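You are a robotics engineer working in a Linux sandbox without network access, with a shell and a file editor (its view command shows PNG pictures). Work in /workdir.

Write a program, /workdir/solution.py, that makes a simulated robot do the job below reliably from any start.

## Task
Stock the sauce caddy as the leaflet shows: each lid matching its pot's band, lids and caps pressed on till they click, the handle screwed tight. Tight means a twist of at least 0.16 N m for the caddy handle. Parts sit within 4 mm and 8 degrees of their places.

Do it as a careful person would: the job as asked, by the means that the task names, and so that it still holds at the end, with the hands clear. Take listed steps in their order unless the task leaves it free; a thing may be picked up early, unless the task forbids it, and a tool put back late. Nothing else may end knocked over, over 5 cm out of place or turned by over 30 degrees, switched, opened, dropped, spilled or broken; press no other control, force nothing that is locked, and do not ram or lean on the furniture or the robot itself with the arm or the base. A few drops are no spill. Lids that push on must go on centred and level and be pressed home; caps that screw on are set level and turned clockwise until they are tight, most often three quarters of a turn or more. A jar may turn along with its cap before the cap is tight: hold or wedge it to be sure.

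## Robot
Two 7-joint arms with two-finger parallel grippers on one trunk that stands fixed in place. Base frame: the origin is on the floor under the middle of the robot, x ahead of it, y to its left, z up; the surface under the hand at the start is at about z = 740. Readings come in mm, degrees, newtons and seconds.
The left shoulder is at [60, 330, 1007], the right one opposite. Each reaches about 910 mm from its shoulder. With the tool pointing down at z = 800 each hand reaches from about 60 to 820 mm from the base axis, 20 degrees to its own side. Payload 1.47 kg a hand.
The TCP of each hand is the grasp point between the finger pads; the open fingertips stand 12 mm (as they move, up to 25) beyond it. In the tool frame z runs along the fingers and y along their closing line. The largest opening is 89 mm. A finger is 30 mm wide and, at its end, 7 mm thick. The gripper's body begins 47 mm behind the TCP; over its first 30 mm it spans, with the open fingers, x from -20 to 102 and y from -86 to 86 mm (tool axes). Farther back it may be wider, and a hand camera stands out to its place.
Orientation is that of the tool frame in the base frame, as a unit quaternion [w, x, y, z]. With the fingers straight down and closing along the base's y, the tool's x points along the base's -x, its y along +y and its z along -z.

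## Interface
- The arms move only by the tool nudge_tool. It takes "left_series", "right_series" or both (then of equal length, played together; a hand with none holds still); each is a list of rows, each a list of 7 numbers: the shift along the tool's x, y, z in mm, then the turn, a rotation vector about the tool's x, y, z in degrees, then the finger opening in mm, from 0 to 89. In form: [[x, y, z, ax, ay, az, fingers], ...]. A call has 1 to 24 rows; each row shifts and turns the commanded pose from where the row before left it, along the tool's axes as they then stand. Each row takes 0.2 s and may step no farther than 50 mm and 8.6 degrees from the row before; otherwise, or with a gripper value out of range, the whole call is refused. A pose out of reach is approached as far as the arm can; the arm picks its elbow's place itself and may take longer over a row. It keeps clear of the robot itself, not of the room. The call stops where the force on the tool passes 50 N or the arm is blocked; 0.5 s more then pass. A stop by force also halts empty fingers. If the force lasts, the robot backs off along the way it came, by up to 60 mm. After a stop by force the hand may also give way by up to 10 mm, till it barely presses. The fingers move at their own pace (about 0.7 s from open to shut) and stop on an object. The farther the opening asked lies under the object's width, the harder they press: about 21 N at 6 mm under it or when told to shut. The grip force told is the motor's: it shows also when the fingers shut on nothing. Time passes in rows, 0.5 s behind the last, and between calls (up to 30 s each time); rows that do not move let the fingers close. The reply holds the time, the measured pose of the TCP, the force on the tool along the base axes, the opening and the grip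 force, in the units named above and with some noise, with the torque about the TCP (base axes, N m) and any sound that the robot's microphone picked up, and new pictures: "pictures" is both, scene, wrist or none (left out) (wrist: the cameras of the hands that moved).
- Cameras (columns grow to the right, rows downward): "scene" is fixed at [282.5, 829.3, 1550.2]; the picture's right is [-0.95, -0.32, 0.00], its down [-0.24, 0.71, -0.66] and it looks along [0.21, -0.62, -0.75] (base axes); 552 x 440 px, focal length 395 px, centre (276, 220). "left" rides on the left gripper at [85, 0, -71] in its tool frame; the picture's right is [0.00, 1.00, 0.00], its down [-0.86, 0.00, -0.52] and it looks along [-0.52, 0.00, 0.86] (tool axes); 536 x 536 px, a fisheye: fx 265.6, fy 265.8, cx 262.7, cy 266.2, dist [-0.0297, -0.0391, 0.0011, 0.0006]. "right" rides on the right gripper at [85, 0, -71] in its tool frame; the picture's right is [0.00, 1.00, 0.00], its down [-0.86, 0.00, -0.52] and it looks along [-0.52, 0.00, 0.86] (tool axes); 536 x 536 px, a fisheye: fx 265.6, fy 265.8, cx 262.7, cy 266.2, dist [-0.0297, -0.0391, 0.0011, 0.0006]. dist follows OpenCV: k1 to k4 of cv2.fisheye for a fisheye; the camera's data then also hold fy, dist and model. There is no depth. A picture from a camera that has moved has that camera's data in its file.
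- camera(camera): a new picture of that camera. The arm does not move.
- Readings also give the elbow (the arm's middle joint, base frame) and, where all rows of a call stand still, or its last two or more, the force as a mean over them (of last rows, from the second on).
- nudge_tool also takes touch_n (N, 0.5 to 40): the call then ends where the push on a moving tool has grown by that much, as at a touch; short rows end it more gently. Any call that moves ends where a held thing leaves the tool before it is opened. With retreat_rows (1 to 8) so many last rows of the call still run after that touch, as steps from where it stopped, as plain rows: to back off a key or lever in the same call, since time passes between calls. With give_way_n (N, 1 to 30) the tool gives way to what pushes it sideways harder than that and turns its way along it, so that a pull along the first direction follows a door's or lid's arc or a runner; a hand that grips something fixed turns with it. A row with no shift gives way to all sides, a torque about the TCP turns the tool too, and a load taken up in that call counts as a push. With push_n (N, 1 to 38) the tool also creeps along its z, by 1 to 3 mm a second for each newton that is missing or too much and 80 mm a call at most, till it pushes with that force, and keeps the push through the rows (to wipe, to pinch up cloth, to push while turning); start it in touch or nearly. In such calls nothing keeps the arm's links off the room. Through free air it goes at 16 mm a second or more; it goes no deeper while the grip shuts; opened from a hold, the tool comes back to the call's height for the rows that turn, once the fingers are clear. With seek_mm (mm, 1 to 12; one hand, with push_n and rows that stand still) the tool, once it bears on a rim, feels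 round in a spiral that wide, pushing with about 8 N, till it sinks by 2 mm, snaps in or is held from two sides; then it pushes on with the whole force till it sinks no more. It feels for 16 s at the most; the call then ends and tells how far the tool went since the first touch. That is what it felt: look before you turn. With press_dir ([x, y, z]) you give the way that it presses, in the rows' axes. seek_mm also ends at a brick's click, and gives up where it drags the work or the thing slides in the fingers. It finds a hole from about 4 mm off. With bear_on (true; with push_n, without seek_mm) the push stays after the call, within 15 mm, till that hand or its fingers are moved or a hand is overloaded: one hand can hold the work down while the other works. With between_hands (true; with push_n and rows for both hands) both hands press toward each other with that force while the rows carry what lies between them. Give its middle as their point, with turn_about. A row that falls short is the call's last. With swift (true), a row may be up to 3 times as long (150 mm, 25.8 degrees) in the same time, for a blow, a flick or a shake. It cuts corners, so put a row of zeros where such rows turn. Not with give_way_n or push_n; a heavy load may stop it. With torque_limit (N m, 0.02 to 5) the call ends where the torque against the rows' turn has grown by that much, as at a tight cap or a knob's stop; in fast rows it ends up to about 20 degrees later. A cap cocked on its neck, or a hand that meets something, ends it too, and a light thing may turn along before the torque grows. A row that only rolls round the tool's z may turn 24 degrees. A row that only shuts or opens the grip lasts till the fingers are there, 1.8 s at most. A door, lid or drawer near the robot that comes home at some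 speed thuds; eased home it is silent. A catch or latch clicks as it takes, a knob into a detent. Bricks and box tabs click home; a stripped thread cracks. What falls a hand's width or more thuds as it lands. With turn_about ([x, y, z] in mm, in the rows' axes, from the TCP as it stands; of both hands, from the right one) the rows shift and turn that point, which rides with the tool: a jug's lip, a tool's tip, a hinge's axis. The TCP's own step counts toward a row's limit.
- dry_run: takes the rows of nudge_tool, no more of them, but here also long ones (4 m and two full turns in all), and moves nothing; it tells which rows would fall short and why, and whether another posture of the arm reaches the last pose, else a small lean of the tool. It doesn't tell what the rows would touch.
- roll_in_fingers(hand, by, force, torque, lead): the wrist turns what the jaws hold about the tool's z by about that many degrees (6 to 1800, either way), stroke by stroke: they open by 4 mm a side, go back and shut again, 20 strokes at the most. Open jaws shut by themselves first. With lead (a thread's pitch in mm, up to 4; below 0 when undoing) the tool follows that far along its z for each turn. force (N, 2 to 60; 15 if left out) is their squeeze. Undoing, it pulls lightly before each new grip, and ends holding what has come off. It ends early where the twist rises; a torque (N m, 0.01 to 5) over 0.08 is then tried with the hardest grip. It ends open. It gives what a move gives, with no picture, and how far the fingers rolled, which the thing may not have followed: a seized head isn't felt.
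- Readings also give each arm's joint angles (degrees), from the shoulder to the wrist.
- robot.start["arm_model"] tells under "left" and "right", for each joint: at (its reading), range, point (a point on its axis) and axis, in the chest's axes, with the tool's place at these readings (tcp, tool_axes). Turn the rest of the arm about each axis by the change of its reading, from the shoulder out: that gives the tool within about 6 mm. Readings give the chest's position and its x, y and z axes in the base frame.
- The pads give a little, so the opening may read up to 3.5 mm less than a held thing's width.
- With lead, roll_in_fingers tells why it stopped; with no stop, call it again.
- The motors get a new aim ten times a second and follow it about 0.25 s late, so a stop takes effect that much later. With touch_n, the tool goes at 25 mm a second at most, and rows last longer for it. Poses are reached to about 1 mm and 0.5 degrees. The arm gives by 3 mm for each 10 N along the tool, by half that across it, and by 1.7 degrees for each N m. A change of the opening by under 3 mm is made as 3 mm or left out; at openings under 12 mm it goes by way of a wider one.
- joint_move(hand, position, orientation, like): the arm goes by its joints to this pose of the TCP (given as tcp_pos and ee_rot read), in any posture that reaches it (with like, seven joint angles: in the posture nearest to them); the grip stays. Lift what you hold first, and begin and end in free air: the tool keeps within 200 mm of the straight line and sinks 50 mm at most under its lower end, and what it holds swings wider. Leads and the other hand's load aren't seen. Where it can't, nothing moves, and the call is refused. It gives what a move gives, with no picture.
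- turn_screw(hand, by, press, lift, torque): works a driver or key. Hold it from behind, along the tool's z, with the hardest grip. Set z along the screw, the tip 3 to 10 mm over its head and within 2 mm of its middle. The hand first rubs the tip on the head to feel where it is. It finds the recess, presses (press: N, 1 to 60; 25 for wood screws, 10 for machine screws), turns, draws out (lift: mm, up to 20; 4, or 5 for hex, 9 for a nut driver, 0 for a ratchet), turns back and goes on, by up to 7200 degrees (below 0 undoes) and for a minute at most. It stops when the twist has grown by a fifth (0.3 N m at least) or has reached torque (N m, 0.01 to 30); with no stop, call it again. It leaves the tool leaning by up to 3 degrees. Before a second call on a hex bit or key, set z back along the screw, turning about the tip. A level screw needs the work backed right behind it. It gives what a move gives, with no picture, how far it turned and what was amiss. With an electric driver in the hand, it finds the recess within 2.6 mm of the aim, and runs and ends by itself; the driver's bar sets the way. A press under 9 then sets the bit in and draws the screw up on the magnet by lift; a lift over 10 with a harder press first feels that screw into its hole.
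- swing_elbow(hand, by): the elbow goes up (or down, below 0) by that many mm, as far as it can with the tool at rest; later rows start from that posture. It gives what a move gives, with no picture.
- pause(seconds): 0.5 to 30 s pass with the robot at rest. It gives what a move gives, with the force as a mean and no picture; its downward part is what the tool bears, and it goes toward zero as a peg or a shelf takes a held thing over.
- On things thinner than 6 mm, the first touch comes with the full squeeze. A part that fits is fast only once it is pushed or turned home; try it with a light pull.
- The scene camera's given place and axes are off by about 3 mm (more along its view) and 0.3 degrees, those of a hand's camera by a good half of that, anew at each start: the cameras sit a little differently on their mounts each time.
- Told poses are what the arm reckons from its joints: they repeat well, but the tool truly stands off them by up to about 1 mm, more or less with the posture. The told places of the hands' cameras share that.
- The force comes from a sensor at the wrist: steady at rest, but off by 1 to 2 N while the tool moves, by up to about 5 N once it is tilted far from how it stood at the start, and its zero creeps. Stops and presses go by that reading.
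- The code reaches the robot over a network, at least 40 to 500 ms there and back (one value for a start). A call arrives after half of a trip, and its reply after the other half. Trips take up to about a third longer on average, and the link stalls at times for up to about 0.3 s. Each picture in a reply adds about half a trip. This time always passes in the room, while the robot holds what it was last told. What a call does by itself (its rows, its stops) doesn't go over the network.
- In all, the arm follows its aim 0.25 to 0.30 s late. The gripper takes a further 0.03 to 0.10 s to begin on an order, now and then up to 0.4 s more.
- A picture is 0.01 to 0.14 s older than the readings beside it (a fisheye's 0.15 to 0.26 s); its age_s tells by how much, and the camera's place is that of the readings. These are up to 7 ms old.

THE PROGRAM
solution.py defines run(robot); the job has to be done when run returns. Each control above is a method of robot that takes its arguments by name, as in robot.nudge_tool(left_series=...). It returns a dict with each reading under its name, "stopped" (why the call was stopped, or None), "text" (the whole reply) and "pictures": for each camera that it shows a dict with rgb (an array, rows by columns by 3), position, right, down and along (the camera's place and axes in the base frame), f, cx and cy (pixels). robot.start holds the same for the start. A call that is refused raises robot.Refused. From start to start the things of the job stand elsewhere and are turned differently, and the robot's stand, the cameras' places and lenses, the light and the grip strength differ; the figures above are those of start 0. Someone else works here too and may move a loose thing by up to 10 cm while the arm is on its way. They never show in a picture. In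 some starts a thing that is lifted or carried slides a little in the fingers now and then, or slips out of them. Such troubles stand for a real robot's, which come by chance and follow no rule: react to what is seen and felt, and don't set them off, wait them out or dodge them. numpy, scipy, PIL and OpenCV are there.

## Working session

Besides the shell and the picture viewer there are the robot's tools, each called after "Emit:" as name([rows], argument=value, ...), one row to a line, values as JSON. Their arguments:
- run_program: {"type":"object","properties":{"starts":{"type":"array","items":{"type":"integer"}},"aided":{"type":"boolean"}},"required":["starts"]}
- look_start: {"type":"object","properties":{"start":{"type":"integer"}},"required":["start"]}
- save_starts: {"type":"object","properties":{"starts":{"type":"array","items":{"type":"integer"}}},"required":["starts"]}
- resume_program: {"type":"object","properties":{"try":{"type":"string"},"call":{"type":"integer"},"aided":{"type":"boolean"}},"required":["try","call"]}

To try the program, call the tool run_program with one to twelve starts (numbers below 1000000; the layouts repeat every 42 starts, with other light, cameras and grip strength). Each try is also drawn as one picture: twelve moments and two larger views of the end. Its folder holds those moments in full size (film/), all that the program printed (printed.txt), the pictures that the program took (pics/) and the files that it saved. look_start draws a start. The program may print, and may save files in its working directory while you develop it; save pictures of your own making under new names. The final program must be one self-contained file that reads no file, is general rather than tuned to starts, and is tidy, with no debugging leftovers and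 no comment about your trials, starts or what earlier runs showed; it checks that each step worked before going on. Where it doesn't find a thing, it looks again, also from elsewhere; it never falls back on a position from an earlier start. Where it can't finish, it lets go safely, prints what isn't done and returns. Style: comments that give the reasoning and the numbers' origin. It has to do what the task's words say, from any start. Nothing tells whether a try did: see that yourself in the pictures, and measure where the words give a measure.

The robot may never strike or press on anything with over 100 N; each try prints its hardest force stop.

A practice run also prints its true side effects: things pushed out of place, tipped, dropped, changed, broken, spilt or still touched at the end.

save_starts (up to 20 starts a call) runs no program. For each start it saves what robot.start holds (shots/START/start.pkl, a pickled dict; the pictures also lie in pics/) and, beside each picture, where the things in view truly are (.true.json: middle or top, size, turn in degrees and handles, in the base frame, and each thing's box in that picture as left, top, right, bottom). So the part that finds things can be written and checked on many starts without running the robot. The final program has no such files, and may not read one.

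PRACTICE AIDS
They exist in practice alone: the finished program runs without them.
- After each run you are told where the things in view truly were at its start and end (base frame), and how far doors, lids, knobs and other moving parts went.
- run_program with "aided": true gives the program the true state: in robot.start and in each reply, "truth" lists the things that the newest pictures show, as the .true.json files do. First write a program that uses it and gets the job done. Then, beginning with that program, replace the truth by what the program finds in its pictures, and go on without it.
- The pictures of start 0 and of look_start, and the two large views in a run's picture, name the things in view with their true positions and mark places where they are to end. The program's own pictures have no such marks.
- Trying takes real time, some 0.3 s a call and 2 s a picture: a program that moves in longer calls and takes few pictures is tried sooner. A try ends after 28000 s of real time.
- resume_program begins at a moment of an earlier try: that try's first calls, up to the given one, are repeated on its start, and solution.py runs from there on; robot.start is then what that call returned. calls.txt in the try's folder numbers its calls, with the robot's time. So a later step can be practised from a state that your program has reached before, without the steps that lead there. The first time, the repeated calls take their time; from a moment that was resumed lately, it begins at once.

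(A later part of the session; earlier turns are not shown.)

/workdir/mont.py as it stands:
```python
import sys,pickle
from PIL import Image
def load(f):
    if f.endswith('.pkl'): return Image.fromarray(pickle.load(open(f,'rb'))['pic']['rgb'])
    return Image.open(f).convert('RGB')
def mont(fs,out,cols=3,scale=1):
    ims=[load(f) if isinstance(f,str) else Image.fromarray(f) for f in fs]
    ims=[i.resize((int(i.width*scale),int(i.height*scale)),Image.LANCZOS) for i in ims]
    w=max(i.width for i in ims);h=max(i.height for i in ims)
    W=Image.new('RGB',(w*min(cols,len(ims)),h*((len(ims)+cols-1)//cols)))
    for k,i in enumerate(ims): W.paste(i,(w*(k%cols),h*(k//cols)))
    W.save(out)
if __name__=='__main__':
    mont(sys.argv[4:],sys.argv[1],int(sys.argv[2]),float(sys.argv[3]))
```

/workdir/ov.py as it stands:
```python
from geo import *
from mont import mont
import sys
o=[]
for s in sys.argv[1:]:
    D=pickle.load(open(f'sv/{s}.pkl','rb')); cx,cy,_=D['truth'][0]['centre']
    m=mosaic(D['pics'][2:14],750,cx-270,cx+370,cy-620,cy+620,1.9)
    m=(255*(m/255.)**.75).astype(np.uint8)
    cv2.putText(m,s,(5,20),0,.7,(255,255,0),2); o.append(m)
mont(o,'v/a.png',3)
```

Emit:
run_program(starts=[25,26,27,28,29,30,31,32,33,34,35,36], aided=true)

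```text
start 25: the program ran to its end; ended at 18 s after 6 calls; force stops 0; side effects: none; picture: runs/011_start25/film.png
truly, at the start (base frame, mm): sauce caddy middle [488.0, 104.0, 760.0], turned -15.0 degrees; carrot pot middle [436.0, 323.0, 773.0], turned -109.0 degrees; celery pot middle [463.0, 520.0, 773.0], turned -90.0 degrees; onion pot middle [330.0, -318.0, 768.0], turned 37.0 degrees; garlic pot middle [549.0, -303.0, 773.0], turned 20.0 degrees; tomato pot middle [532.0, 349.0, 773.0], turned -81.0 degrees; walnut pot middle [329.0, -185.0, 769.0], turned -64.0 degrees; oil cruet middle [645.0, 362.0, 797.0], turned 92.0 degrees; vinegar cruet middle [731.0, -202.0, 760.0], turned -89.0 degrees; small salt shaker middle [347.0, 440.0, 783.0], turned 132.0 degrees; small pepper shaker middle [543.0, -220.0, 783.0], turned -90.0 degrees; orange pot lid middle [463.0, 440.0, 756.0], turned -90.0 degrees; green pot lid middle [348.0, 318.0, 752.0], turned 6.0 degrees; white pot lid middle [463.0, -180.0, 756.0], turned -90.0 degrees; yellow pot lid middle [385.0, -100.0, 756.0], turned -90.0 degrees; red pot lid middle [349.0, 530.0, 756.0], turned -29.0 degrees
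truly, at the end (base frame, mm): sauce caddy middle [488.0, 104.0, 760.0], turned -15.0 degrees; carrot pot middle [436.0, 323.0, 773.0], turned -109.0 degrees; celery pot middle [463.0, 520.0, 773.0], turned -90.0 degrees; onion pot middle [330.0, -318.0, 768.0], turned 37.0 degrees; garlic pot middle [549.0, -303.0, 773.0], turned 20.0 degrees; tomato pot middle [532.0, 349.0, 773.0], turned -81.0 degrees; walnut pot middle [329.0, -185.0, 769.0], turned -64.0 degrees; oil cruet middle [645.0, 362.0, 797.0], turned 92.0 degrees; vinegar cruet middle [731.0, -202.0, 760.0], turned -89.0 degrees; small salt shaker middle [347.0, 440.0, 783.0], turned 132.0 degrees; small pepper shaker middle [543.0, -220.0, 783.0], turned -90.0 degrees; orange pot lid middle [463.0, 440.0, 756.0], turned -90.0 degrees; green pot lid middle [348.0, 318.0, 752.0], turned 6.0 degrees; white pot lid middle [463.0, -180.0, 756.0], turned -90.0 degrees; yellow pot lid middle [385.0, -100.0, 756.0], turned -90.0 degrees; red pot lid middle [349.0, 530.0, 756.0], turned -29.0 degrees

start 26: the program ran to its end; ended at 21 s after 6 calls; force stops 0; side effects: none; picture: runs/011_start26/film.png
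truly, at the start (base frame, mm): sauce caddy middle [500.0, 81.0, 760.0], turned -87.0 degrees; carrot pot middle [339.0, 394.0, 773.0], turned -92.0 degrees; celery pot middle [420.0, 471.0, 773.0], turned -92.0 degrees; onion pot middle [335.0, -310.0, 773.0], turned -90.0 degrees; garlic pot middle [413.0, -150.0, 773.0], turned -90.0 degrees; tomato pot middle [414.0, 311.0, 773.0], turned -92.0 degrees; walnut pot middle [305.0, -184.0, 773.0], turned -19.0 degrees; oil cruet middle [572.0, 359.0, 797.0], turned -141.0 degrees; vinegar cruet middle [644.0, -214.0, 787.0], turned 52.0 degrees; small salt shaker middle [485.0, 440.0, 783.0], turned 42.0 degrees; small pepper shaker middle [493.0, -270.0, 783.0], turned -90.0 degrees; orange pot lid middle [417.0, 391.0, 756.0], turned -92.0 degrees; green pot lid middle [306.0, 277.0, 753.0], turned -95.0 degrees; white pot lid middle [413.0, -230.0, 756.0], turned -90.0 degrees; yellow pot lid middle [309.0, -97.0, 752.0], turned -116.0 degrees; red pot lid middle [342.0, 474.0, 756.0], turned -92.0 degrees
truly, at the end (base frame, mm): sauce caddy middle [500.0, 81.0, 760.0], turned -87.0 degrees; carrot pot middle [339.0, 394.0, 773.0], turned -92.0 degrees; celery pot middle [420.0, 471.0, 773.0], turned -92.0 degrees; onion pot middle [335.0, -310.0, 773.0], turned -90.0 degrees; garlic pot middle [413.0, -150.0, 773.0], turned -90.0 degrees; tomato pot middle [414.0, 311.0, 773.0], turned -92.0 degrees; walnut pot middle [305.0, -184.0, 773.0], turned -19.0 degrees; oil cruet middle [572.0, 359.0, 797.0], turned -141.0 degrees; vinegar cruet middle [644.0, -214.0, 787.0], turned 52.0 degrees; small salt shaker middle [485.0, 440.0, 783.0], turned 42.0 degrees; small pepper shaker middle [493.0, -270.0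, 783.0], turned -90.0 degrees; orange pot lid middle [417.0, 391.0, 756.0], turned -92.0 degrees; green pot lid middle [306.0, 277.0, 753.0], turned -95.0 degrees; white pot lid middle [413.0, -230.0, 756.0], turned -90.0 degrees; yellow pot lid middle [309.0, -97.0, 752.0], turned -116.0 degrees; red pot lid middle [342.0, 474.0, 756.0], turned -92.0 degrees

start 27: the program ran to its end; ended at 19 s after 6 calls; force stops 0; side effects: none; picture: runs/011_start27/film.png
truly, at the start (base frame, mm): sauce caddy middle [518.0, 99.0, 760.0], turned -176.0 degrees; carrot pot middle [335.0, 390.0, 773.0], turned -90.0 degrees; celery pot middle [413.0, 470.0, 773.0], turned -90.0 degrees; onion pot middle [332.0, -345.0, 773.0], turned 176.0 degrees; garlic pot middle [413.0, -150.0, 773.0], turned -90.0 degrees; tomato pot middle [501.0, 335.0, 773.0], turned 114.0 degrees; walnut pot middle [486.0, -336.0, 773.0], turned -163.0 degrees; oil cruet middle [657.0, 501.0, 787.0], turned 161.0 degrees; vinegar cruet middle [611.0, -129.0, 797.0], turned -18.0 degrees; small salt shaker middle [474.0, 490.0, 783.0], turned 34.0 degrees; small pepper shaker middle [486.0, -234.0, 783.0], turned 145.0 degrees; orange pot lid middle [417.0, 328.0, 756.0], turned -159.0 degrees; green pot lid middle [289.0, 298.0, 755.0], turned -69.0 degrees; white pot lid middle [413.0, -230.0, 756.0], turned -90.0 degrees; yellow pot lid middle [335.0, -150.0, 756.0], turned -90.0 degrees; red pot lid middle [324.0, 483.0, 756.0], turned -49.0 degrees
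truly, at the end (base frame, mm): sauce caddy middle [518.0, 99.0, 760.0], turned -176.0 degrees; carrot pot middle [335.0, 390.0, 773.0], turned -90.0 degrees; celery pot middle [413.0, 470.0, 773.0], turned -90.0 degrees; onion pot middle [332.0, -345.0, 773.0], turned 176.0 degrees; garlic pot middle [413.0, -150.0, 773.0], turned -90.0 degrees; tomato pot middle [501.0, 335.0, 773.0], turned 114.0 degrees; walnut pot middle [486.0, -336.0, 773.0], turned -163.0 degrees; oil cruet middle [657.0, 501.0, 787.0], turned 161.0 degrees; vinegar cruet middle [611.0, -129.0, 797.0], turned -18.0 degrees; small salt shaker middle [474.0, 490.0, 783.0], turned 34.0 degrees; small pepper shaker middle [486.0, -234.0, 783.0], turned 145.0 degrees; orange pot lid middle [417.0, 328.0, 756.0], turned -159.0 degrees; green pot lid middle [289.0, 298.0, 755.0], turned -69.0 degrees; white pot lid middle [413.0, -230.0, 756.0], turned -90.0 degrees; yellow pot lid middle [335.0, -150.0, 756.0], turned -90.0 degrees; red pot lid middle [324.0, 483.0, 756.0], turned -49.0 degrees

start 28: the program ran to its end; ended at 12 s after 6 calls; force stops 0; side effects: none; picture: runs/011_start28/film.png
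truly, at the start (base frame, mm): sauce caddy middle [388.0, -16.0, 760.0], turned -4.0 degrees; carrot pot middle [280.0, 293.0, 773.0], turned -92.0 degrees; celery pot middle [380.0, 386.0, 773.0], turned -108.0 degrees; onion pot middle [268.0, -444.0, 773.0], turned -14.0 degrees; garlic pot middle [474.0, -188.0, 768.0], turned -128.0 degrees; tomato pot middle [351.0, 153.0, 770.0], turned 105.0 degrees; walnut pot middle [271.0, -361.0, 773.0], turned -45.0 degrees; oil cruet middle [550.0, 320.0, 797.0], turned -88.0 degrees; vinegar cruet middle [489.0, -533.0, 760.0], turned 178.0 degrees; small salt shaker middle [447.0, 406.0, 783.0], turned -44.0 degrees; small pepper shaker middle [396.0, -247.0, 783.0], turned 166.0 degrees; orange pot lid middle [437.0, 270.0, 756.0], turned 160.0 degrees; green pot lid middle [252.0, 181.0, 755.0], turned -159.0 degrees; white pot lid middle [363.0, -330.0, 756.0], turned -90.0 degrees; yellow pot lid middle [285.0, -224.0, 756.0], turned -156.0 degrees; red pot lid middle [275.0, 421.0, 755.0], turned -126.0 degrees
truly, at the end (base frame, mm): sauce caddy middle [388.0, -16.0, 760.0], turned -4.0 degrees; carrot pot middle [280.0, 293.0, 773.0], turned -92.0 degrees; celery pot middle [380.0, 386.0, 773.0], turned -108.0 degrees; onion pot middle [268.0, -444.0, 773.0], turned -14.0 degrees; tomato pot middle [351.0, 153.0, 770.0], turned 105.0 degrees; walnut pot middle [271.0, -361.0, 773.0], turned -45.0 degrees; oil cruet middle [550.0, 320.0, 797.0], turned -88.0 degrees; vinegar cruet middle [489.0, -533.0, 760.0], turned 178.0 degrees; small salt shaker middle [447.0, 406.0, 783.0], turned -44.0 degrees; small pepper shaker middle [396.0, -247.0, 783.0], turned 166.0 degrees; orange pot lid middle [437.0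, 270.0, 756.0], turned 160.0 degrees; green pot lid middle [252.0, 181.0, 755.0], turned -159.0 degrees; white pot lid middle [363.0, -330.0, 756.0], turned -90.0 degrees; red pot lid middle [275.0, 421.0, 755.0], turned -126.0 degrees; brown pot lid middle [441.0, -358.0, 756.0], turned 11.0 degrees; gold cruet cap middle [416.0, 143.0, 753.0], turned -177.0 degrees

start 29: the program ran to its end; ended at 18 s after 6 calls; force stops 0; side effects: none; picture: runs/011_start29/film.png
truly, at the start (base frame, mm): sauce caddy middle [478.0, 80.0, 760.0], turned -90.0 degrees; carrot pot middle [335.0, 390.0, 773.0], turned -90.0 degrees; celery pot middle [413.0, 470.0, 773.0], turned -90.0 degrees; onion pot middle [310.0, -347.0, 773.0], turned -126.0 degrees; garlic pot middle [416.0, -138.0, 773.0], turned -167.0 degrees; tomato pot middle [413.0, 310.0, 773.0], turned -90.0 degrees; walnut pot middle [331.0, -223.0, 773.0], turned -91.0 degrees; oil cruet middle [592.0, 272.0, 797.0], turned 63.0 degrees; vinegar cruet middle [648.0, -340.0, 787.0], turned -158.0 degrees; small salt shaker middle [494.0, 467.0, 783.0], turned -63.0 degrees; small pepper shaker middle [489.0, -264.0, 783.0], turned -91.0 degrees; orange pot lid middle [413.0, 390.0, 756.0], turned -90.0 degrees; green pot lid middle [307.0, 296.0, 756.0], turned -150.0 degrees; white pot lid middle [415.0, -249.0, 756.0], turned -79.0 degrees; yellow pot lid middle [322.0, -93.0, 755.0], turned -175.0 degrees; red pot lid middle [318.0, 522.0, 754.0], turned 155.0 degrees
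truly, at the end (base frame, mm): sauce caddy middle [478.0, 80.0, 760.0], turned -90.0 degrees; carrot pot middle [335.0, 390.0, 773.0], turned -90.0 degrees; celery pot middle [413.0, 470.0, 773.0], turned -90.0 degrees; onion pot middle [310.0, -347.0, 773.0], turned -126.0 degrees; garlic pot middle [416.0, -138.0, 773.0], turned -167.0 degrees; tomato pot middle [413.0, 310.0, 773.0], turned -90.0 degrees; walnut pot middle [331.0, -223.0, 773.0], turned -91.0 degrees; oil cruet middle [592.0, 272.0, 797.0], turned 63.0 degrees; vinegar cruet middle [648.0, -340.0, 787.0], turned -158.0 degrees; small salt shaker middle [494.0, 467.0, 783.0], turned -63.0 degrees; small pepper shaker middle [489.0, -264.0, 783.0], turned -91.0 degrees; orange pot lid middle [413.0, 390.0, 756.0], turned -90.0 degrees; green pot lid middle [307.0, 296.0, 756.0], turned -150.0 degrees; white pot lid middle [415.0, -249.0, 756.0], turned -79.0 degrees; yellow pot lid middle [322.0, -93.0, 755.0], turned -175.0 degrees; red pot lid middle [318.0, 522.0, 754.0], turned 155.0 degrees

start 30: the program ran to its end; ended at 21 s after 6 calls; force stops 0; side effects: none; picture: runs/011_start30/film.png
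truly, at the start (base frame, mm): sauce caddy middle [432.0, 28.0, 760.0], turned -90.0 degrees; carrot pot middle [285.0, 340.0, 773.0], turned -90.0 degrees; celery pot middle [366.0, 457.0, 773.0], turned -138.0 degrees; onion pot middle [274.0, -394.0, 773.0], turned -76.0 degrees; garlic pot middle [363.0, -200.0, 773.0], turned -90.0 degrees; tomato pot middle [363.0, 260.0, 773.0], turned -90.0 degrees; walnut pot middle [285.0, -280.0, 773.0], turned -90.0 degrees; oil cruet middle [560.0, 327.0, 797.0], turned -18.0 degrees; vinegar cruet middle [591.0, -229.0, 787.0], turned -5.0 degrees; small salt shaker middle [429.0, 221.0, 783.0], turned -103.0 degrees; small pepper shaker middle [433.0, -362.0, 783.0], turned 129.0 degrees; orange pot lid middle [363.0, 340.0, 756.0], turned -90.0 degrees; green pot lid middle [236.0, 265.0, 754.0], turned 117.0 degrees; white pot lid middle [363.0, -280.0, 756.0], turned -90.0 degrees; yellow pot lid middle [285.0, -200.0, 756.0], turned -90.0 degrees; red pot lid middle [254.0, 473.0, 752.0], turned -98.0 degrees
truly, at the end (base frame, mm): sauce caddy middle [432.0, 28.0, 760.0], turned -90.0 degrees; carrot pot middle [285.0, 340.0, 773.0], turned -90.0 degrees; celery pot middle [366.0, 457.0, 773.0], turned -138.0 degrees; onion pot middle [274.0, -394.0, 773.0], turned -76.0 degrees; garlic pot middle [363.0, -200.0, 773.0], turned -90.0 degrees; tomato pot middle [363.0, 260.0, 773.0], turned -90.0 degrees; walnut pot middle [285.0, -280.0, 773.0], turned -90.0 degrees; oil cruet middle [560.0, 327.0, 797.0], turned -18.0 degrees; vinegar cruet middle [591.0, -229.0, 787.0], turned -5.0 degrees; small salt shaker middle [429.0, 221.0, 783.0], turned -103.0 degrees; small pepper shaker middle [433.0, -362.0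, 783.0], turned 129.0 degrees; orange pot lid middle [363.0, 340.0, 756.0], turned -90.0 degrees; green pot lid middle [236.0, 265.0, 754.0], turned 117.0 degrees; white pot lid middle [363.0, -280.0, 756.0], turned -90.0 degrees; yellow pot lid middle [285.0, -200.0, 756.0], turned -90.0 degrees; red pot lid middle [254.0, 473.0, 752.0], turned -98.0 degrees

start 31: the program ran to its end; ended at 18 s after 6 calls; force stops 0; side effects: none; picture: runs/011_start31/film.png
truly, at the start (base frame, mm): sauce caddy middle [491.0, 90.0, 760.0], turned -88.0 degrees; carrot pot middle [335.0, 390.0, 773.0], turned -90.0 degrees; celery pot middle [443.0, 560.0, 764.0], turned 1.0 degrees; onion pot middle [278.0, -308.0, 769.0], turned -114.0 degrees; garlic pot middle [417.0, -150.0, 773.0], turned -91.0 degrees; tomato pot middle [413.0, 310.0, 773.0], turned -90.0 degrees; walnut pot middle [338.0, -229.0, 773.0], turned -91.0 degrees; oil cruet middle [546.0, 291.0, 797.0], turned 119.0 degrees; vinegar cruet middle [523.0, -353.0, 797.0], turned -16.0 degrees; small salt shaker middle [502.0, 447.0, 783.0], turned -147.0 degrees; small pepper shaker middle [488.0, -264.0, 783.0], turned 22.0 degrees; orange pot lid middle [413.0, 390.0, 756.0], turned -90.0 degrees; green pot lid middle [317.0, 275.0, 756.0], turned 27.0 degrees; white pot lid middle [416.0, -230.0, 756.0], turned -91.0 degrees; yellow pot lid middle [298.0, -138.0, 756.0], turned -79.0 degrees; red pot lid middle [338.0, 513.0, 756.0], turned -117.0 degrees
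truly, at the end (base frame, mm): sauce caddy middle [491.0, 90.0, 760.0], turned -88.0 degrees; carrot pot middle [335.0, 390.0, 773.0], turned -90.0 degrees; celery pot middle [443.0, 560.0, 764.0], turned 1.0 degrees; onion pot middle [278.0, -308.0, 769.0], turned -114.0 degrees; garlic pot middle [417.0, -150.0, 773.0], turned -91.0 degrees; tomato pot middle [413.0, 310.0, 773.0], turned -90.0 degrees; walnut pot middle [338.0, -229.0, 773.0], turned -91.0 degrees; oil cruet middle [546.0, 291.0, 797.0], turned 119.0 degrees; vinegar cruet middle [523.0, -353.0, 797.0], turned -16.0 degrees; small salt shaker middle [502.0, 447.0, 783.0], turned -147.0 degrees; small pepper shaker middle [488.0, -264.0, 783.0], turned 22.0 degrees; orange pot lid middle [413.0, 390.0, 756.0], turned -90.0 degrees; green pot lid middle [317.0, 275.0, 756.0], turned 27.0 degrees; white pot lid middle [416.0, -230.0, 756.0], turned -91.0 degrees; yellow pot lid middle [298.0, -138.0, 756.0], turned -79.0 degrees; red pot lid middle [338.0, 513.0, 756.0], turned -117.0 degrees

start 32: the program ran to its end; ended at 18 s after 6 calls; force stops 0; side effects: none; picture: runs/011_start32/film.png
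truly, at the start (base frame, mm): sauce caddy middle [480.0, 156.0, 760.0], turned -170.0 degrees; carrot pot middle [306.0, 437.0, 773.0], turned 4.0 degrees; celery pot middle [480.0, 579.0, 769.0], turned -37.0 degrees; onion pot middle [318.0, -296.0, 773.0], turned -57.0 degrees; garlic pot middle [413.0, -100.0, 773.0], turned -90.0 degrees; tomato pot middle [414.0, 338.0, 773.0], turned -1.0 degrees; walnut pot middle [312.0, -209.0, 773.0], turned 129.0 degrees; oil cruet middle [591.0, 454.0, 797.0], turned -24.0 degrees; vinegar cruet middle [634.0, -216.0, 787.0], turned 91.0 degrees; small salt shaker middle [493.0, 480.0, 783.0], turned -90.0 degrees; small pepper shaker middle [489.0, -233.0, 783.0], turned 147.0 degrees; orange pot lid middle [441.0, 412.0, 756.0], turned 109.0 degrees; green pot lid middle [316.0, 345.0, 756.0], turned -173.0 degrees; white pot lid middle [414.0, -205.0, 756.0], turned 137.0 degrees; yellow pot lid middle [329.0, -62.0, 756.0], turned -89.0 degrees; red pot lid middle [335.0, 520.0, 756.0], turned -90.0 degrees
truly, at the end (base frame, mm): sauce caddy middle [480.0, 156.0, 760.0], turned -170.0 degrees; carrot pot middle [306.0, 437.0, 773.0], turned 4.0 degrees; celery pot middle [480.0, 579.0, 769.0], turned -37.0 degrees; onion pot middle [318.0, -296.0, 773.0], turned -57.0 degrees; garlic pot middle [413.0, -100.0, 773.0], turned -90.0 degrees; tomato pot middle [414.0, 338.0, 773.0], turned -1.0 degrees; walnut pot middle [312.0, -209.0, 773.0], turned 129.0 degrees; oil cruet middle [591.0, 454.0, 797.0], turned -24.0 degrees; vinegar cruet middle [634.0, -216.0, 787.0], turned 91.0 degrees; small salt shaker middle [493.0, 480.0, 783.0], turned -90.0 degrees; small pepper shaker middle [489.0, -233.0,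 783.0], turned 147.0 degrees; orange pot lid middle [441.0, 412.0, 756.0], turned 109.0 degrees; green pot lid middle [316.0, 345.0, 756.0], turned -173.0 degrees; white pot lid middle [414.0, -205.0, 756.0], turned 137.0 degrees; yellow pot lid middle [329.0, -62.0, 756.0], turned -89.0 degrees; red pot lid middle [335.0, 520.0, 756.0], turned -90.0 degrees

start 33: the program ran to its end; ended at 19 s after 6 calls; force stops 0; side effects: none; picture: runs/011_start33/film.png
truly, at the start (base frame, mm): sauce caddy middle [554.0, 81.0, 760.0], turned -88.0 degrees; carrot pot middle [435.0, 390.0, 773.0], turned -90.0 degrees; celery pot middle [587.0, 425.0, 773.0], turned -94.0 degrees; onion pot middle [422.0, -349.0, 773.0], turned 49.0 degrees; garlic pot middle [513.0, -150.0, 773.0], turned -90.0 degrees; tomato pot middle [536.0, 277.0, 773.0], turned 94.0 degrees; walnut pot middle [435.0, -230.0, 773.0], turned -90.0 degrees; oil cruet middle [650.0, 356.0, 797.0], turned -70.0 degrees; vinegar cruet middle [758.0, -242.0, 787.0], turned -103.0 degrees; small salt shaker middle [589.0, 564.0, 756.0], turned 2.0 degrees; small pepper shaker middle [594.0, -121.0, 783.0], turned -36.0 degrees; orange pot lid middle [513.0, 390.0, 756.0], turned -90.0 degrees; green pot lid middle [387.0, 295.0, 754.0], turned -15.0 degrees; white pot lid middle [513.0, -230.0, 756.0], turned -90.0 degrees; yellow pot lid middle [435.0, -150.0, 756.0], turned -90.0 degrees; red pot lid middle [433.0, 523.0, 754.0], turned 91.0 degrees
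truly, at the end (base frame, mm): sauce caddy middle [554.0, 81.0, 760.0], turned -88.0 degrees; carrot pot middle [435.0, 390.0, 773.0], turned -90.0 degrees; celery pot middle [587.0, 425.0, 773.0], turned -94.0 degrees; onion pot middle [422.0, -349.0, 773.0], turned 49.0 degrees; garlic pot middle [513.0, -150.0, 773.0], turned -90.0 degrees; tomato pot middle [536.0, 277.0, 773.0], turned 94.0 degrees; walnut pot middle [435.0, -230.0, 773.0], turned -90.0 degrees; oil cruet middle [650.0, 356.0, 797.0], turned -70.0 degrees; vinegar cruet middle [758.0, -242.0, 787.0], turned -103.0 degrees; small salt shaker middle [589.0, 564.0, 756.0], turned 2.0 degrees; small pepper shaker middle [594.0, -121.0, 783.0], turned -36.0 degrees; orange pot lid middle [513.0, 390.0, 756.0], turned -90.0 degrees; green pot lid middle [387.0, 295.0, 754.0], turned -15.0 degrees; white pot lid middle [513.0, -230.0, 756.0], turned -90.0 degrees; yellow pot lid middle [435.0, -150.0, 756.0], turned -90.0 degrees; red pot lid middle [433.0, 523.0, 754.0], turned 91.0 degrees

start 34: the program ran to its end; ended at 18 s after 6 calls; force stops 0; side effects: none; picture: runs/011_start34/film.png
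truly, at the start (base frame, mm): sauce caddy middle [428.0, 27.0, 760.0], turned -95.0 degrees; carrot pot middle [285.0, 340.0, 773.0], turned -90.0 degrees; celery pot middle [396.0, 458.0, 773.0], turned -13.0 degrees; onion pot middle [271.0, -374.0, 773.0], turned 127.0 degrees; garlic pot middle [355.0, -211.0, 773.0], turned -85.0 degrees; tomato pot middle [348.0, 252.0, 773.0], turned 120.0 degrees; walnut pot middle [248.0, -281.0, 773.0], turned -99.0 degrees; oil cruet middle [604.0, 447.0, 787.0], turned -149.0 degrees; vinegar cruet middle [536.0, -221.0, 797.0], turned 16.0 degrees; small salt shaker middle [443.0, 380.0, 783.0], turned -90.0 degrees; small pepper shaker middle [441.0, -255.0, 783.0], turned -170.0 degrees; orange pot lid middle [363.0, 340.0, 756.0], turned -90.0 degrees; green pot lid middle [243.0, 239.0, 755.0], turned -154.0 degrees; white pot lid middle [362.0, -291.0, 756.0], turned -85.0 degrees; yellow pot lid middle [239.0, -183.0, 753.0], turned 62.0 degrees; red pot lid middle [265.0, 466.0, 754.0], turned -103.0 degrees
truly, at the end (base frame, mm): sauce caddy middle [428.0, 27.0, 760.0], turned -95.0 degrees; carrot pot middle [285.0, 340.0, 773.0], turned -90.0 degrees; celery pot middle [396.0, 458.0, 773.0], turned -13.0 degrees; onion pot middle [271.0, -374.0, 773.0], turned 127.0 degrees; garlic pot middle [355.0, -211.0, 773.0], turned -85.0 degrees; tomato pot middle [348.0, 252.0, 773.0], turned 120.0 degrees; walnut pot middle [248.0, -281.0, 773.0], turned -99.0 degrees; oil cruet middle [604.0, 447.0, 787.0], turned -149.0 degrees; vinegar cruet middle [536.0, -221.0, 797.0], turned 16.0 degrees; small salt shaker middle [443.0, 380.0, 783.0], turned -90.0 degrees; small pepper shaker middle [441.0, -255.0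, 783.0], turned -170.0 degrees; orange pot lid middle [363.0, 340.0, 756.0], turned -90.0 degrees; green pot lid middle [243.0, 239.0, 755.0], turned -154.0 degrees; white pot lid middle [362.0, -291.0, 756.0], turned -85.0 degrees; yellow pot lid middle [239.0, -183.0, 753.0], turned 62.0 degrees; red pot lid middle [265.0, 466.0, 754.0], turned -103.0 degrees

start 35: the program ran to its end; ended at 11 s after 6 calls; force stops 0; side effects: none; picture: runs/011_start35/film.png
truly, at the start (base frame, mm): sauce caddy middle [441.0, 28.0, 760.0], turned -93.0 degrees; carrot pot middle [285.0, 340.0, 773.0], turned -90.0 degrees; celery pot middle [363.0, 420.0, 773.0], turned -90.0 degrees; onion pot middle [250.0, -451.0, 765.0], turned -173.0 degrees; garlic pot middle [363.0, -200.0, 773.0], turned -90.0 degrees; tomato pot middle [252.0, 431.0, 773.0], turned 114.0 degrees; walnut pot middle [275.0, -248.0, 773.0], turned -152.0 degrees; oil cruet middle [600.0, 252.0, 787.0], turned 57.0 degrees; vinegar cruet middle [509.0, -213.0, 797.0], turned 57.0 degrees; small salt shaker middle [442.0, 293.0, 783.0], turned 178.0 degrees; small pepper shaker middle [438.0, -280.0, 783.0], turned 164.0 degrees; orange pot lid middle [363.0, 340.0, 756.0], turned -90.0 degrees; green pot lid middle [294.0, 267.0, 756.0], turned -84.0 degrees; white pot lid middle [363.0, -280.0, 756.0], turned -90.0 degrees; yellow pot lid middle [244.0, -154.0, 752.0], turned -34.0 degrees; red pot lid middle [441.0, 367.0, 756.0], turned 163.0 degrees
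truly, at the end (base frame, mm): sauce caddy middle [441.0, 28.0, 760.0], turned -93.0 degrees; carrot pot middle [285.0, 340.0, 773.0], turned -90.0 degrees; celery pot middle [363.0, 420.0, 773.0], turned -90.0 degrees; onion pot middle [250.0, -451.0, 765.0], turned -173.0 degrees; garlic pot middle [363.0, -200.0, 773.0], turned -90.0 degrees; tomato pot middle [252.0, 431.0, 773.0], turned 114.0 degrees; walnut pot middle [275.0, -248.0, 773.0], turned -152.0 degrees; oil cruet middle [600.0, 252.0, 787.0], turned 57.0 degrees; vinegar cruet middle [509.0, -213.0, 797.0], turned 57.0 degrees; small salt shaker middle [442.0, 293.0, 783.0], turned 178.0 degrees; small pepper shaker middle [438.0, -280.0, 783.0], turned 164.0 degrees; orange pot lid middle [363.0, 340.0, 756.0], turned -90.0 degrees; green pot lid middle [294.0, 267.0, 756.0], turned -84.0 degrees; white pot lid middle [363.0, -280.0, 756.0], turned -90.0 degrees; yellow pot lid middle [244.0, -154.0, 752.0], turned -34.0 degrees; red pot lid middle [441.0, 367.0, 756.0], turned 163.0 degrees

start 36: the program ran to its end; ended at 18 s after 6 calls; force stops 0; side effects: none; picture: runs/011_start36/film.png
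truly, at the start (base frame, mm): sauce caddy middle [450.0, 80.0, 760.0], turned -164.0 degrees; carrot pot middle [342.0, 379.0, 773.0], turned -91.0 degrees; celery pot middle [421.0, 458.0, 773.0], turned -91.0 degrees; onion pot middle [302.0, -378.0, 771.0], turned -165.0 degrees; garlic pot middle [413.0, -150.0, 773.0], turned -90.0 degrees; tomato pot middle [500.0, 393.0, 773.0], turned 101.0 degrees; walnut pot middle [335.0, -230.0, 773.0], turned -90.0 degrees; oil cruet middle [608.0, 415.0, 797.0], turned 118.0 degrees; vinegar cruet middle [548.0, -123.0, 797.0], turned 35.0 degrees; small salt shaker middle [494.0, 480.0, 783.0], turned -97.0 degrees; small pepper shaker middle [501.0, -403.0, 756.0], turned 0.0 degrees; orange pot lid middle [420.0, 378.0, 756.0], turned -91.0 degrees; green pot lid middle [368.0, 281.0, 756.0], turned -4.0 degrees; white pot lid middle [413.0, -230.0, 756.0], turned -90.0 degrees; yellow pot lid middle [313.0, -150.0, 756.0], turned 80.0 degrees; red pot lid middle [313.0, 456.0, 756.0], turned 18.0 degrees
truly, at the end (base frame, mm): sauce caddy middle [450.0, 80.0, 760.0], turned -164.0 degrees; carrot pot middle [342.0, 379.0, 773.0], turned -91.0 degrees; celery pot middle [421.0, 458.0, 773.0], turned -91.0 degrees; onion pot middle [302.0, -378.0, 771.0], turned -165.0 degrees; garlic pot middle [413.0, -150.0, 773.0], turned -90.0 degrees; tomato pot middle [500.0, 393.0, 773.0], turned 101.0 degrees; walnut pot middle [335.0, -230.0, 773.0], turned -90.0 degrees; oil cruet middle [608.0, 415.0, 797.0], turned 118.0 degrees; vinegar cruet middle [548.0, -123.0, 797.0], turned 35.0 degrees; small salt shaker middle [494.0, 480.0, 783.0], turned -97.0 degrees; small pepper shaker middle [501.0, -403.0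, 756.0], turned 0.0 degrees; orange pot lid middle [420.0, 378.0, 756.0], turned -91.0 degrees; green pot lid middle [368.0, 281.0, 756.0], turned -4.0 degrees; white pot lid middle [413.0, -230.0, 756.0], turned -90.0 degrees; yellow pot lid middle [313.0, -150.0, 756.0], turned 80.0 degrees; red pot lid middle [313.0, 456.0, 756.0], turned 18.0 degrees
```

Emit:
run_program(starts=[37,38,39,40,41], aided=true)

```text
start 37: the program ran to its end; ended at 18 s after 6 calls; force stops 0; side effects: none; picture: runs/012_start37/film.png
truly, at the start (base frame, mm): sauce caddy middle [344.0, 135.0, 760.0], turned -89.0 degrees; carrot pot middle [285.0, 440.0, 773.0], turned -90.0 degrees; celery pot middle [333.0, 582.0, 769.0], turned 6.0 degrees; onion pot middle [248.0, -292.0, 773.0], turned 11.0 degrees; garlic pot middle [265.0, -74.0, 773.0], turned 3.0 degrees; tomato pot middle [341.0, 364.0, 773.0], turned -61.0 degrees; walnut pot middle [272.0, -146.0, 773.0], turned -64.0 degrees; oil cruet middle [610.0, 388.0, 787.0], turned 130.0 degrees; vinegar cruet middle [592.0, -380.0, 760.0], turned -159.0 degrees; small salt shaker middle [418.0, 561.0, 783.0], turned 148.0 degrees; small pepper shaker middle [384.0, -105.0, 783.0], turned 180.0 degrees; orange pot lid middle [363.0, 440.0, 756.0], turned -90.0 degrees; green pot lid middle [436.0, 491.0, 756.0], turned 91.0 degrees; white pot lid middle [363.0, -180.0, 756.0], turned -90.0 degrees; yellow pot lid middle [439.0, -280.0, 756.0], turned 95.0 degrees; red pot lid middle [244.0, 538.0, 756.0], turned 152.0 degrees
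truly, at the end (base frame, mm): sauce caddy middle [344.0, 135.0, 760.0], turned -89.0 degrees; carrot pot middle [285.0, 440.0, 773.0], turned -90.0 degrees; celery pot middle [333.0, 582.0, 769.0], turned 6.0 degrees; onion pot middle [248.0, -292.0, 773.0], turned 11.0 degrees; garlic pot middle [265.0, -74.0, 773.0], turned 3.0 degrees; tomato pot middle [341.0, 364.0, 773.0], turned -61.0 degrees; walnut pot middle [272.0, -146.0, 773.0], turned -64.0 degrees; oil cruet middle [610.0, 388.0, 787.0], turned 130.0 degrees; vinegar cruet middle [592.0, -380.0, 760.0], turned -159.0 degrees; small salt shaker middle [418.0, 561.0, 783.0], turned 148.0 degrees; small pepper shaker middle [384.0, -105.0, 783.0], turned 180.0 degrees; orange pot lid middle [363.0, 440.0, 756.0], turned -90.0 degrees; green pot lid middle [436.0, 491.0, 756.0], turned 91.0 degrees; white pot lid middle [363.0, -180.0, 756.0], turned -90.0 degrees; yellow pot lid middle [439.0, -280.0, 756.0], turned 95.0 degrees; red pot lid middle [244.0, 538.0, 756.0], turned 152.0 degrees

start 38: the program ran to its end; ended at 19 s after 6 calls; force stops 0; side effects: none; picture: runs/012_start38/film.png
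truly, at the start (base frame, mm): sauce caddy middle [413.0, 80.0, 760.0], turned 6.0 degrees; carrot pot middle [285.0, 390.0, 773.0], turned -90.0 degrees; celery pot middle [363.0, 470.0, 773.0], turned -90.0 degrees; onion pot middle [272.0, -311.0, 773.0], turned -160.0 degrees; garlic pot middle [363.0, -150.0, 773.0], turned -90.0 degrees; tomato pot middle [363.0, 310.0, 773.0], turned -90.0 degrees; walnut pot middle [269.0, -222.0, 773.0], turned -170.0 degrees; oil cruet middle [448.0, 596.0, 760.0], turned 2.0 degrees; vinegar cruet middle [532.0, -54.0, 767.0], turned 3.0 degrees; small salt shaker middle [443.0, 430.0, 783.0], turned -90.0 degrees; small pepper shaker middle [441.0, -348.0, 783.0], turned 27.0 degrees; orange pot lid middle [363.0, 390.0, 756.0], turned -90.0 degrees; green pot lid middle [285.0, 310.0, 756.0], turned -90.0 degrees; white pot lid middle [363.0, -230.0, 756.0], turned -90.0 degrees; yellow pot lid middle [266.0, -124.0, 756.0], turned -66.0 degrees; red pot lid middle [251.0, 461.0, 756.0], turned -169.0 degrees
truly, at the end (base frame, mm): sauce caddy middle [413.0, 80.0, 760.0], turned 6.0 degrees; carrot pot middle [285.0, 390.0, 773.0], turned -90.0 degrees; celery pot middle [363.0, 470.0, 773.0], turned -90.0 degrees; onion pot middle [272.0, -311.0, 773.0], turned -160.0 degrees; garlic pot middle [363.0, -150.0, 773.0], turned -90.0 degrees; tomato pot middle [363.0, 310.0, 773.0], turned -90.0 degrees; walnut pot middle [269.0, -222.0, 773.0], turned -170.0 degrees; oil cruet middle [448.0, 596.0, 760.0], turned 2.0 degrees; vinegar cruet middle [532.0, -54.0, 767.0], turned 3.0 degrees; small salt shaker middle [443.0, 430.0, 783.0], turned -90.0 degrees; small pepper shaker middle [441.0, -348.0, 783.0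], turned 27.0 degrees; orange pot lid middle [363.0, 390.0, 756.0], turned -90.0 degrees; green pot lid middle [285.0, 310.0, 756.0], turned -90.0 degrees; white pot lid middle [363.0, -230.0, 756.0], turned -90.0 degrees; yellow pot lid middle [266.0, -124.0, 756.0], turned -66.0 degrees; red pot lid middle [251.0, 461.0, 756.0], turned -169.0 degrees

start 39: the program ran to its end; ended at 19 s after 6 calls; force stops 0; side effects: none; picture: runs/012_start39/film.png
truly, at the start (base frame, mm): sauce caddy middle [646.0, 41.0, 760.0], turned -92.0 degrees; carrot pot middle [495.0, 357.0, 773.0], turned -94.0 degrees; celery pot middle [588.0, 454.0, 773.0], turned -45.0 degrees; onion pot middle [448.0, -392.0, 773.0], turned 70.0 degrees; garlic pot middle [542.0, -207.0, 773.0], turned -178.0 degrees; tomato pot middle [567.0, 271.0, 773.0], turned -94.0 degrees; walnut pot middle [560.0, -364.0, 773.0], turned 68.0 degrees; oil cruet middle [680.0, 455.0, 797.0], turned 125.0 degrees; vinegar cruet middle [701.0, -195.0, 797.0], turned 130.0 degrees; small salt shaker middle [628.0, 274.0, 783.0], turned -3.0 degrees; small pepper shaker middle [624.0, -128.0, 770.0], turned 179.0 degrees; orange pot lid middle [573.0, 351.0, 756.0], turned -94.0 degrees; green pot lid middle [489.0, 277.0, 756.0], turned -94.0 degrees; white pot lid middle [563.0, -280.0, 756.0], turned -90.0 degrees; yellow pot lid middle [459.0, -184.0, 756.0], turned 158.0 degrees; red pot lid middle [501.0, 436.0, 756.0], turned -94.0 degrees
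truly, at the end (base frame, mm): sauce caddy middle [646.0, 41.0, 760.0], turned -92.0 degrees; carrot pot middle [495.0, 357.0, 773.0], turned -94.0 degrees; celery pot middle [588.0, 454.0, 773.0], turned -45.0 degrees; onion pot middle [448.0, -392.0, 773.0], turned 70.0 degrees; garlic pot middle [542.0, -207.0, 773.0], turned -178.0 degrees; tomato pot middle [567.0, 271.0, 773.0], turned -94.0 degrees; walnut pot middle [560.0, -364.0, 773.0], turned 68.0 degrees; oil cruet middle [680.0, 455.0, 797.0], turned 125.0 degrees; vinegar cruet middle [701.0, -195.0, 797.0], turned 130.0 degrees; small salt shaker middle [628.0, 274.0, 783.0], turned -3.0 degrees; small pepper shaker middle [624.0, -128.0, 770.0], turned 179.0 degrees; orange pot lid middle [573.0, 351.0, 756.0], turned -94.0 degrees; green pot lid middle [489.0, 277.0, 756.0], turned -94.0 degrees; white pot lid middle [563.0, -280.0, 756.0], turned -90.0 degrees; yellow pot lid middle [459.0, -184.0, 756.0], turned 158.0 degrees; red pot lid middle [501.0, 436.0, 756.0], turned -94.0 degrees

start 40: the program ran to its end; ended at 20 s after 6 calls; force stops 0; side effects: none; picture: runs/012_start40/film.png
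truly, at the start (base frame, mm): sauce caddy middle [552.0, 186.0, 760.0], turned -90.0 degrees; carrot pot middle [385.0, 490.0, 773.0], turned -90.0 degrees; celery pot middle [483.0, 602.0, 773.0], turned -174.0 degrees; onion pot middle [391.0, -221.0, 773.0], turned -105.0 degrees; garlic pot middle [463.0, -50.0, 773.0], turned -90.0 degrees; tomato pot middle [494.0, 408.0, 773.0], turned -162.0 degrees; walnut pot middle [385.0, -130.0, 773.0], turned -90.0 degrees; oil cruet middle [719.0, 521.0, 787.0], turned -134.0 degrees; vinegar cruet middle [643.0, -331.0, 760.0], turned 2.0 degrees; small salt shaker middle [538.0, 479.0, 783.0], turned 53.0 degrees; small pepper shaker middle [461.0, -215.0, 783.0], turned 44.0 degrees; orange pot lid middle [463.0, 490.0, 756.0], turned -90.0 degrees; green pot lid middle [362.0, 362.0, 753.0], turned 78.0 degrees; white pot lid middle [521.0, -133.0, 756.0], turned 163.0 degrees; yellow pot lid middle [385.0, -50.0, 756.0], turned -90.0 degrees; red pot lid middle [385.0, 570.0, 756.0], turned -90.0 degrees
truly, at the end (base frame, mm): sauce caddy middle [552.0, 186.0, 760.0], turned -90.0 degrees; carrot pot middle [385.0, 490.0, 773.0], turned -90.0 degrees; celery pot middle [483.0, 602.0, 773.0], turned -174.0 degrees; onion pot middle [391.0, -221.0, 773.0], turned -105.0 degrees; garlic pot middle [463.0, -50.0, 773.0], turned -90.0 degrees; tomato pot middle [494.0, 408.0, 773.0], turned -162.0 degrees; walnut pot middle [385.0, -130.0, 773.0], turned -90.0 degrees; oil cruet middle [719.0, 521.0, 787.0], turned -134.0 degrees; vinegar cruet middle [643.0, -331.0, 760.0], turned 2.0 degrees; small salt shaker middle [538.0, 479.0, 783.0], turned 53.0 degrees; small pepper shaker middle [461.0, -215.0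, 783.0], turned 44.0 degrees; orange pot lid middle [463.0, 490.0, 756.0], turned -90.0 degrees; green pot lid middle [362.0, 362.0, 753.0], turned 78.0 degrees; white pot lid middle [521.0, -133.0, 756.0], turned 163.0 degrees; yellow pot lid middle [385.0, -50.0, 756.0], turned -90.0 degrees; red pot lid middle [385.0, 570.0, 756.0], turned -90.0 degrees

start 41: the program ran to its end; ended at 19 s after 6 calls; force stops 0; side effects: none; picture: runs/012_start41/film.png
truly, at the start (base frame, mm): sauce caddy middle [530.0, 79.0, 760.0], turned -89.0 degrees; carrot pot middle [362.0, 392.0, 773.0], turned 78.0 degrees; celery pot middle [475.0, 474.0, 773.0], turned -96.0 degrees; onion pot middle [328.0, -333.0, 769.0], turned -105.0 degrees; garlic pot middle [463.0, -150.0, 773.0], turned -90.0 degrees; tomato pot middle [459.0, 315.0, 773.0], turned -96.0 degrees; walnut pot middle [349.0, -243.0, 773.0], turned 178.0 degrees; oil cruet middle [594.0, 295.0, 797.0], turned 37.0 degrees; vinegar cruet middle [685.0, -162.0, 787.0], turned 5.0 degrees; small salt shaker middle [540.0, 507.0, 783.0], turned 16.0 degrees; small pepper shaker middle [543.0, -270.0, 783.0], turned -90.0 degrees; orange pot lid middle [467.0, 394.0, 756.0], turned -96.0 degrees; green pot lid middle [382.0, 322.0, 756.0], turned -96.0 degrees; white pot lid middle [463.0, -230.0, 756.0], turned -90.0 degrees; yellow pot lid middle [347.0, -150.0, 756.0], turned 55.0 degrees; red pot lid middle [373.0, 494.0, 756.0], turned -157.0 degrees
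truly, at the end (base frame, mm): sauce caddy middle [530.0, 79.0, 760.0], turned -89.0 degrees; carrot pot middle [362.0, 392.0, 773.0], turned 78.0 degrees; celery pot middle [475.0, 474.0, 773.0], turned -96.0 degrees; onion pot middle [328.0, -333.0, 769.0], turned -105.0 degrees; garlic pot middle [463.0, -150.0, 773.0], turned -90.0 degrees; tomato pot middle [459.0, 315.0, 773.0], turned -96.0 degrees; walnut pot middle [349.0, -243.0, 773.0], turned 178.0 degrees; oil cruet middle [594.0, 295.0, 797.0], turned 37.0 degrees; vinegar cruet middle [685.0, -162.0, 787.0], turned 5.0 degrees; small salt shaker middle [540.0, 507.0, 783.0], turned 16.0 degrees; small pepper shaker middle [543.0, -270.0, 783.0], turned -90.0 degrees; orange pot lid middle [467.0, 394.0, 756.0], turned -96.0 degrees; green pot lid middle [382.0, 322.0, 756.0], turned -96.0 degrees; white pot lid middle [463.0, -230.0, 756.0], turned -90.0 degrees; yellow pot lid middle [347.0, -150.0, 756.0], turned 55.0 degrees; red pot lid middle [373.0, 494.0, 756.0], turned -157.0 degrees
```

```bash
cd /workdir; for d in runs/01[012]_start*; do s=${d##*start}; cp $d/survey.pkl sv/$s.pkl; done; ls sv | wc -l; df -h . | tail -1; python3 ov.py 5 14 15 16 17 18 19 20 21 22 23 24 25 26 27; cp v/a.png v/b.png; python3 ov.py 28 29 30 31 32 33 34 35 36 37 38 39 40 41
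```

```text
42
/dev/vda        252G  3.0G   79G   4% /
```

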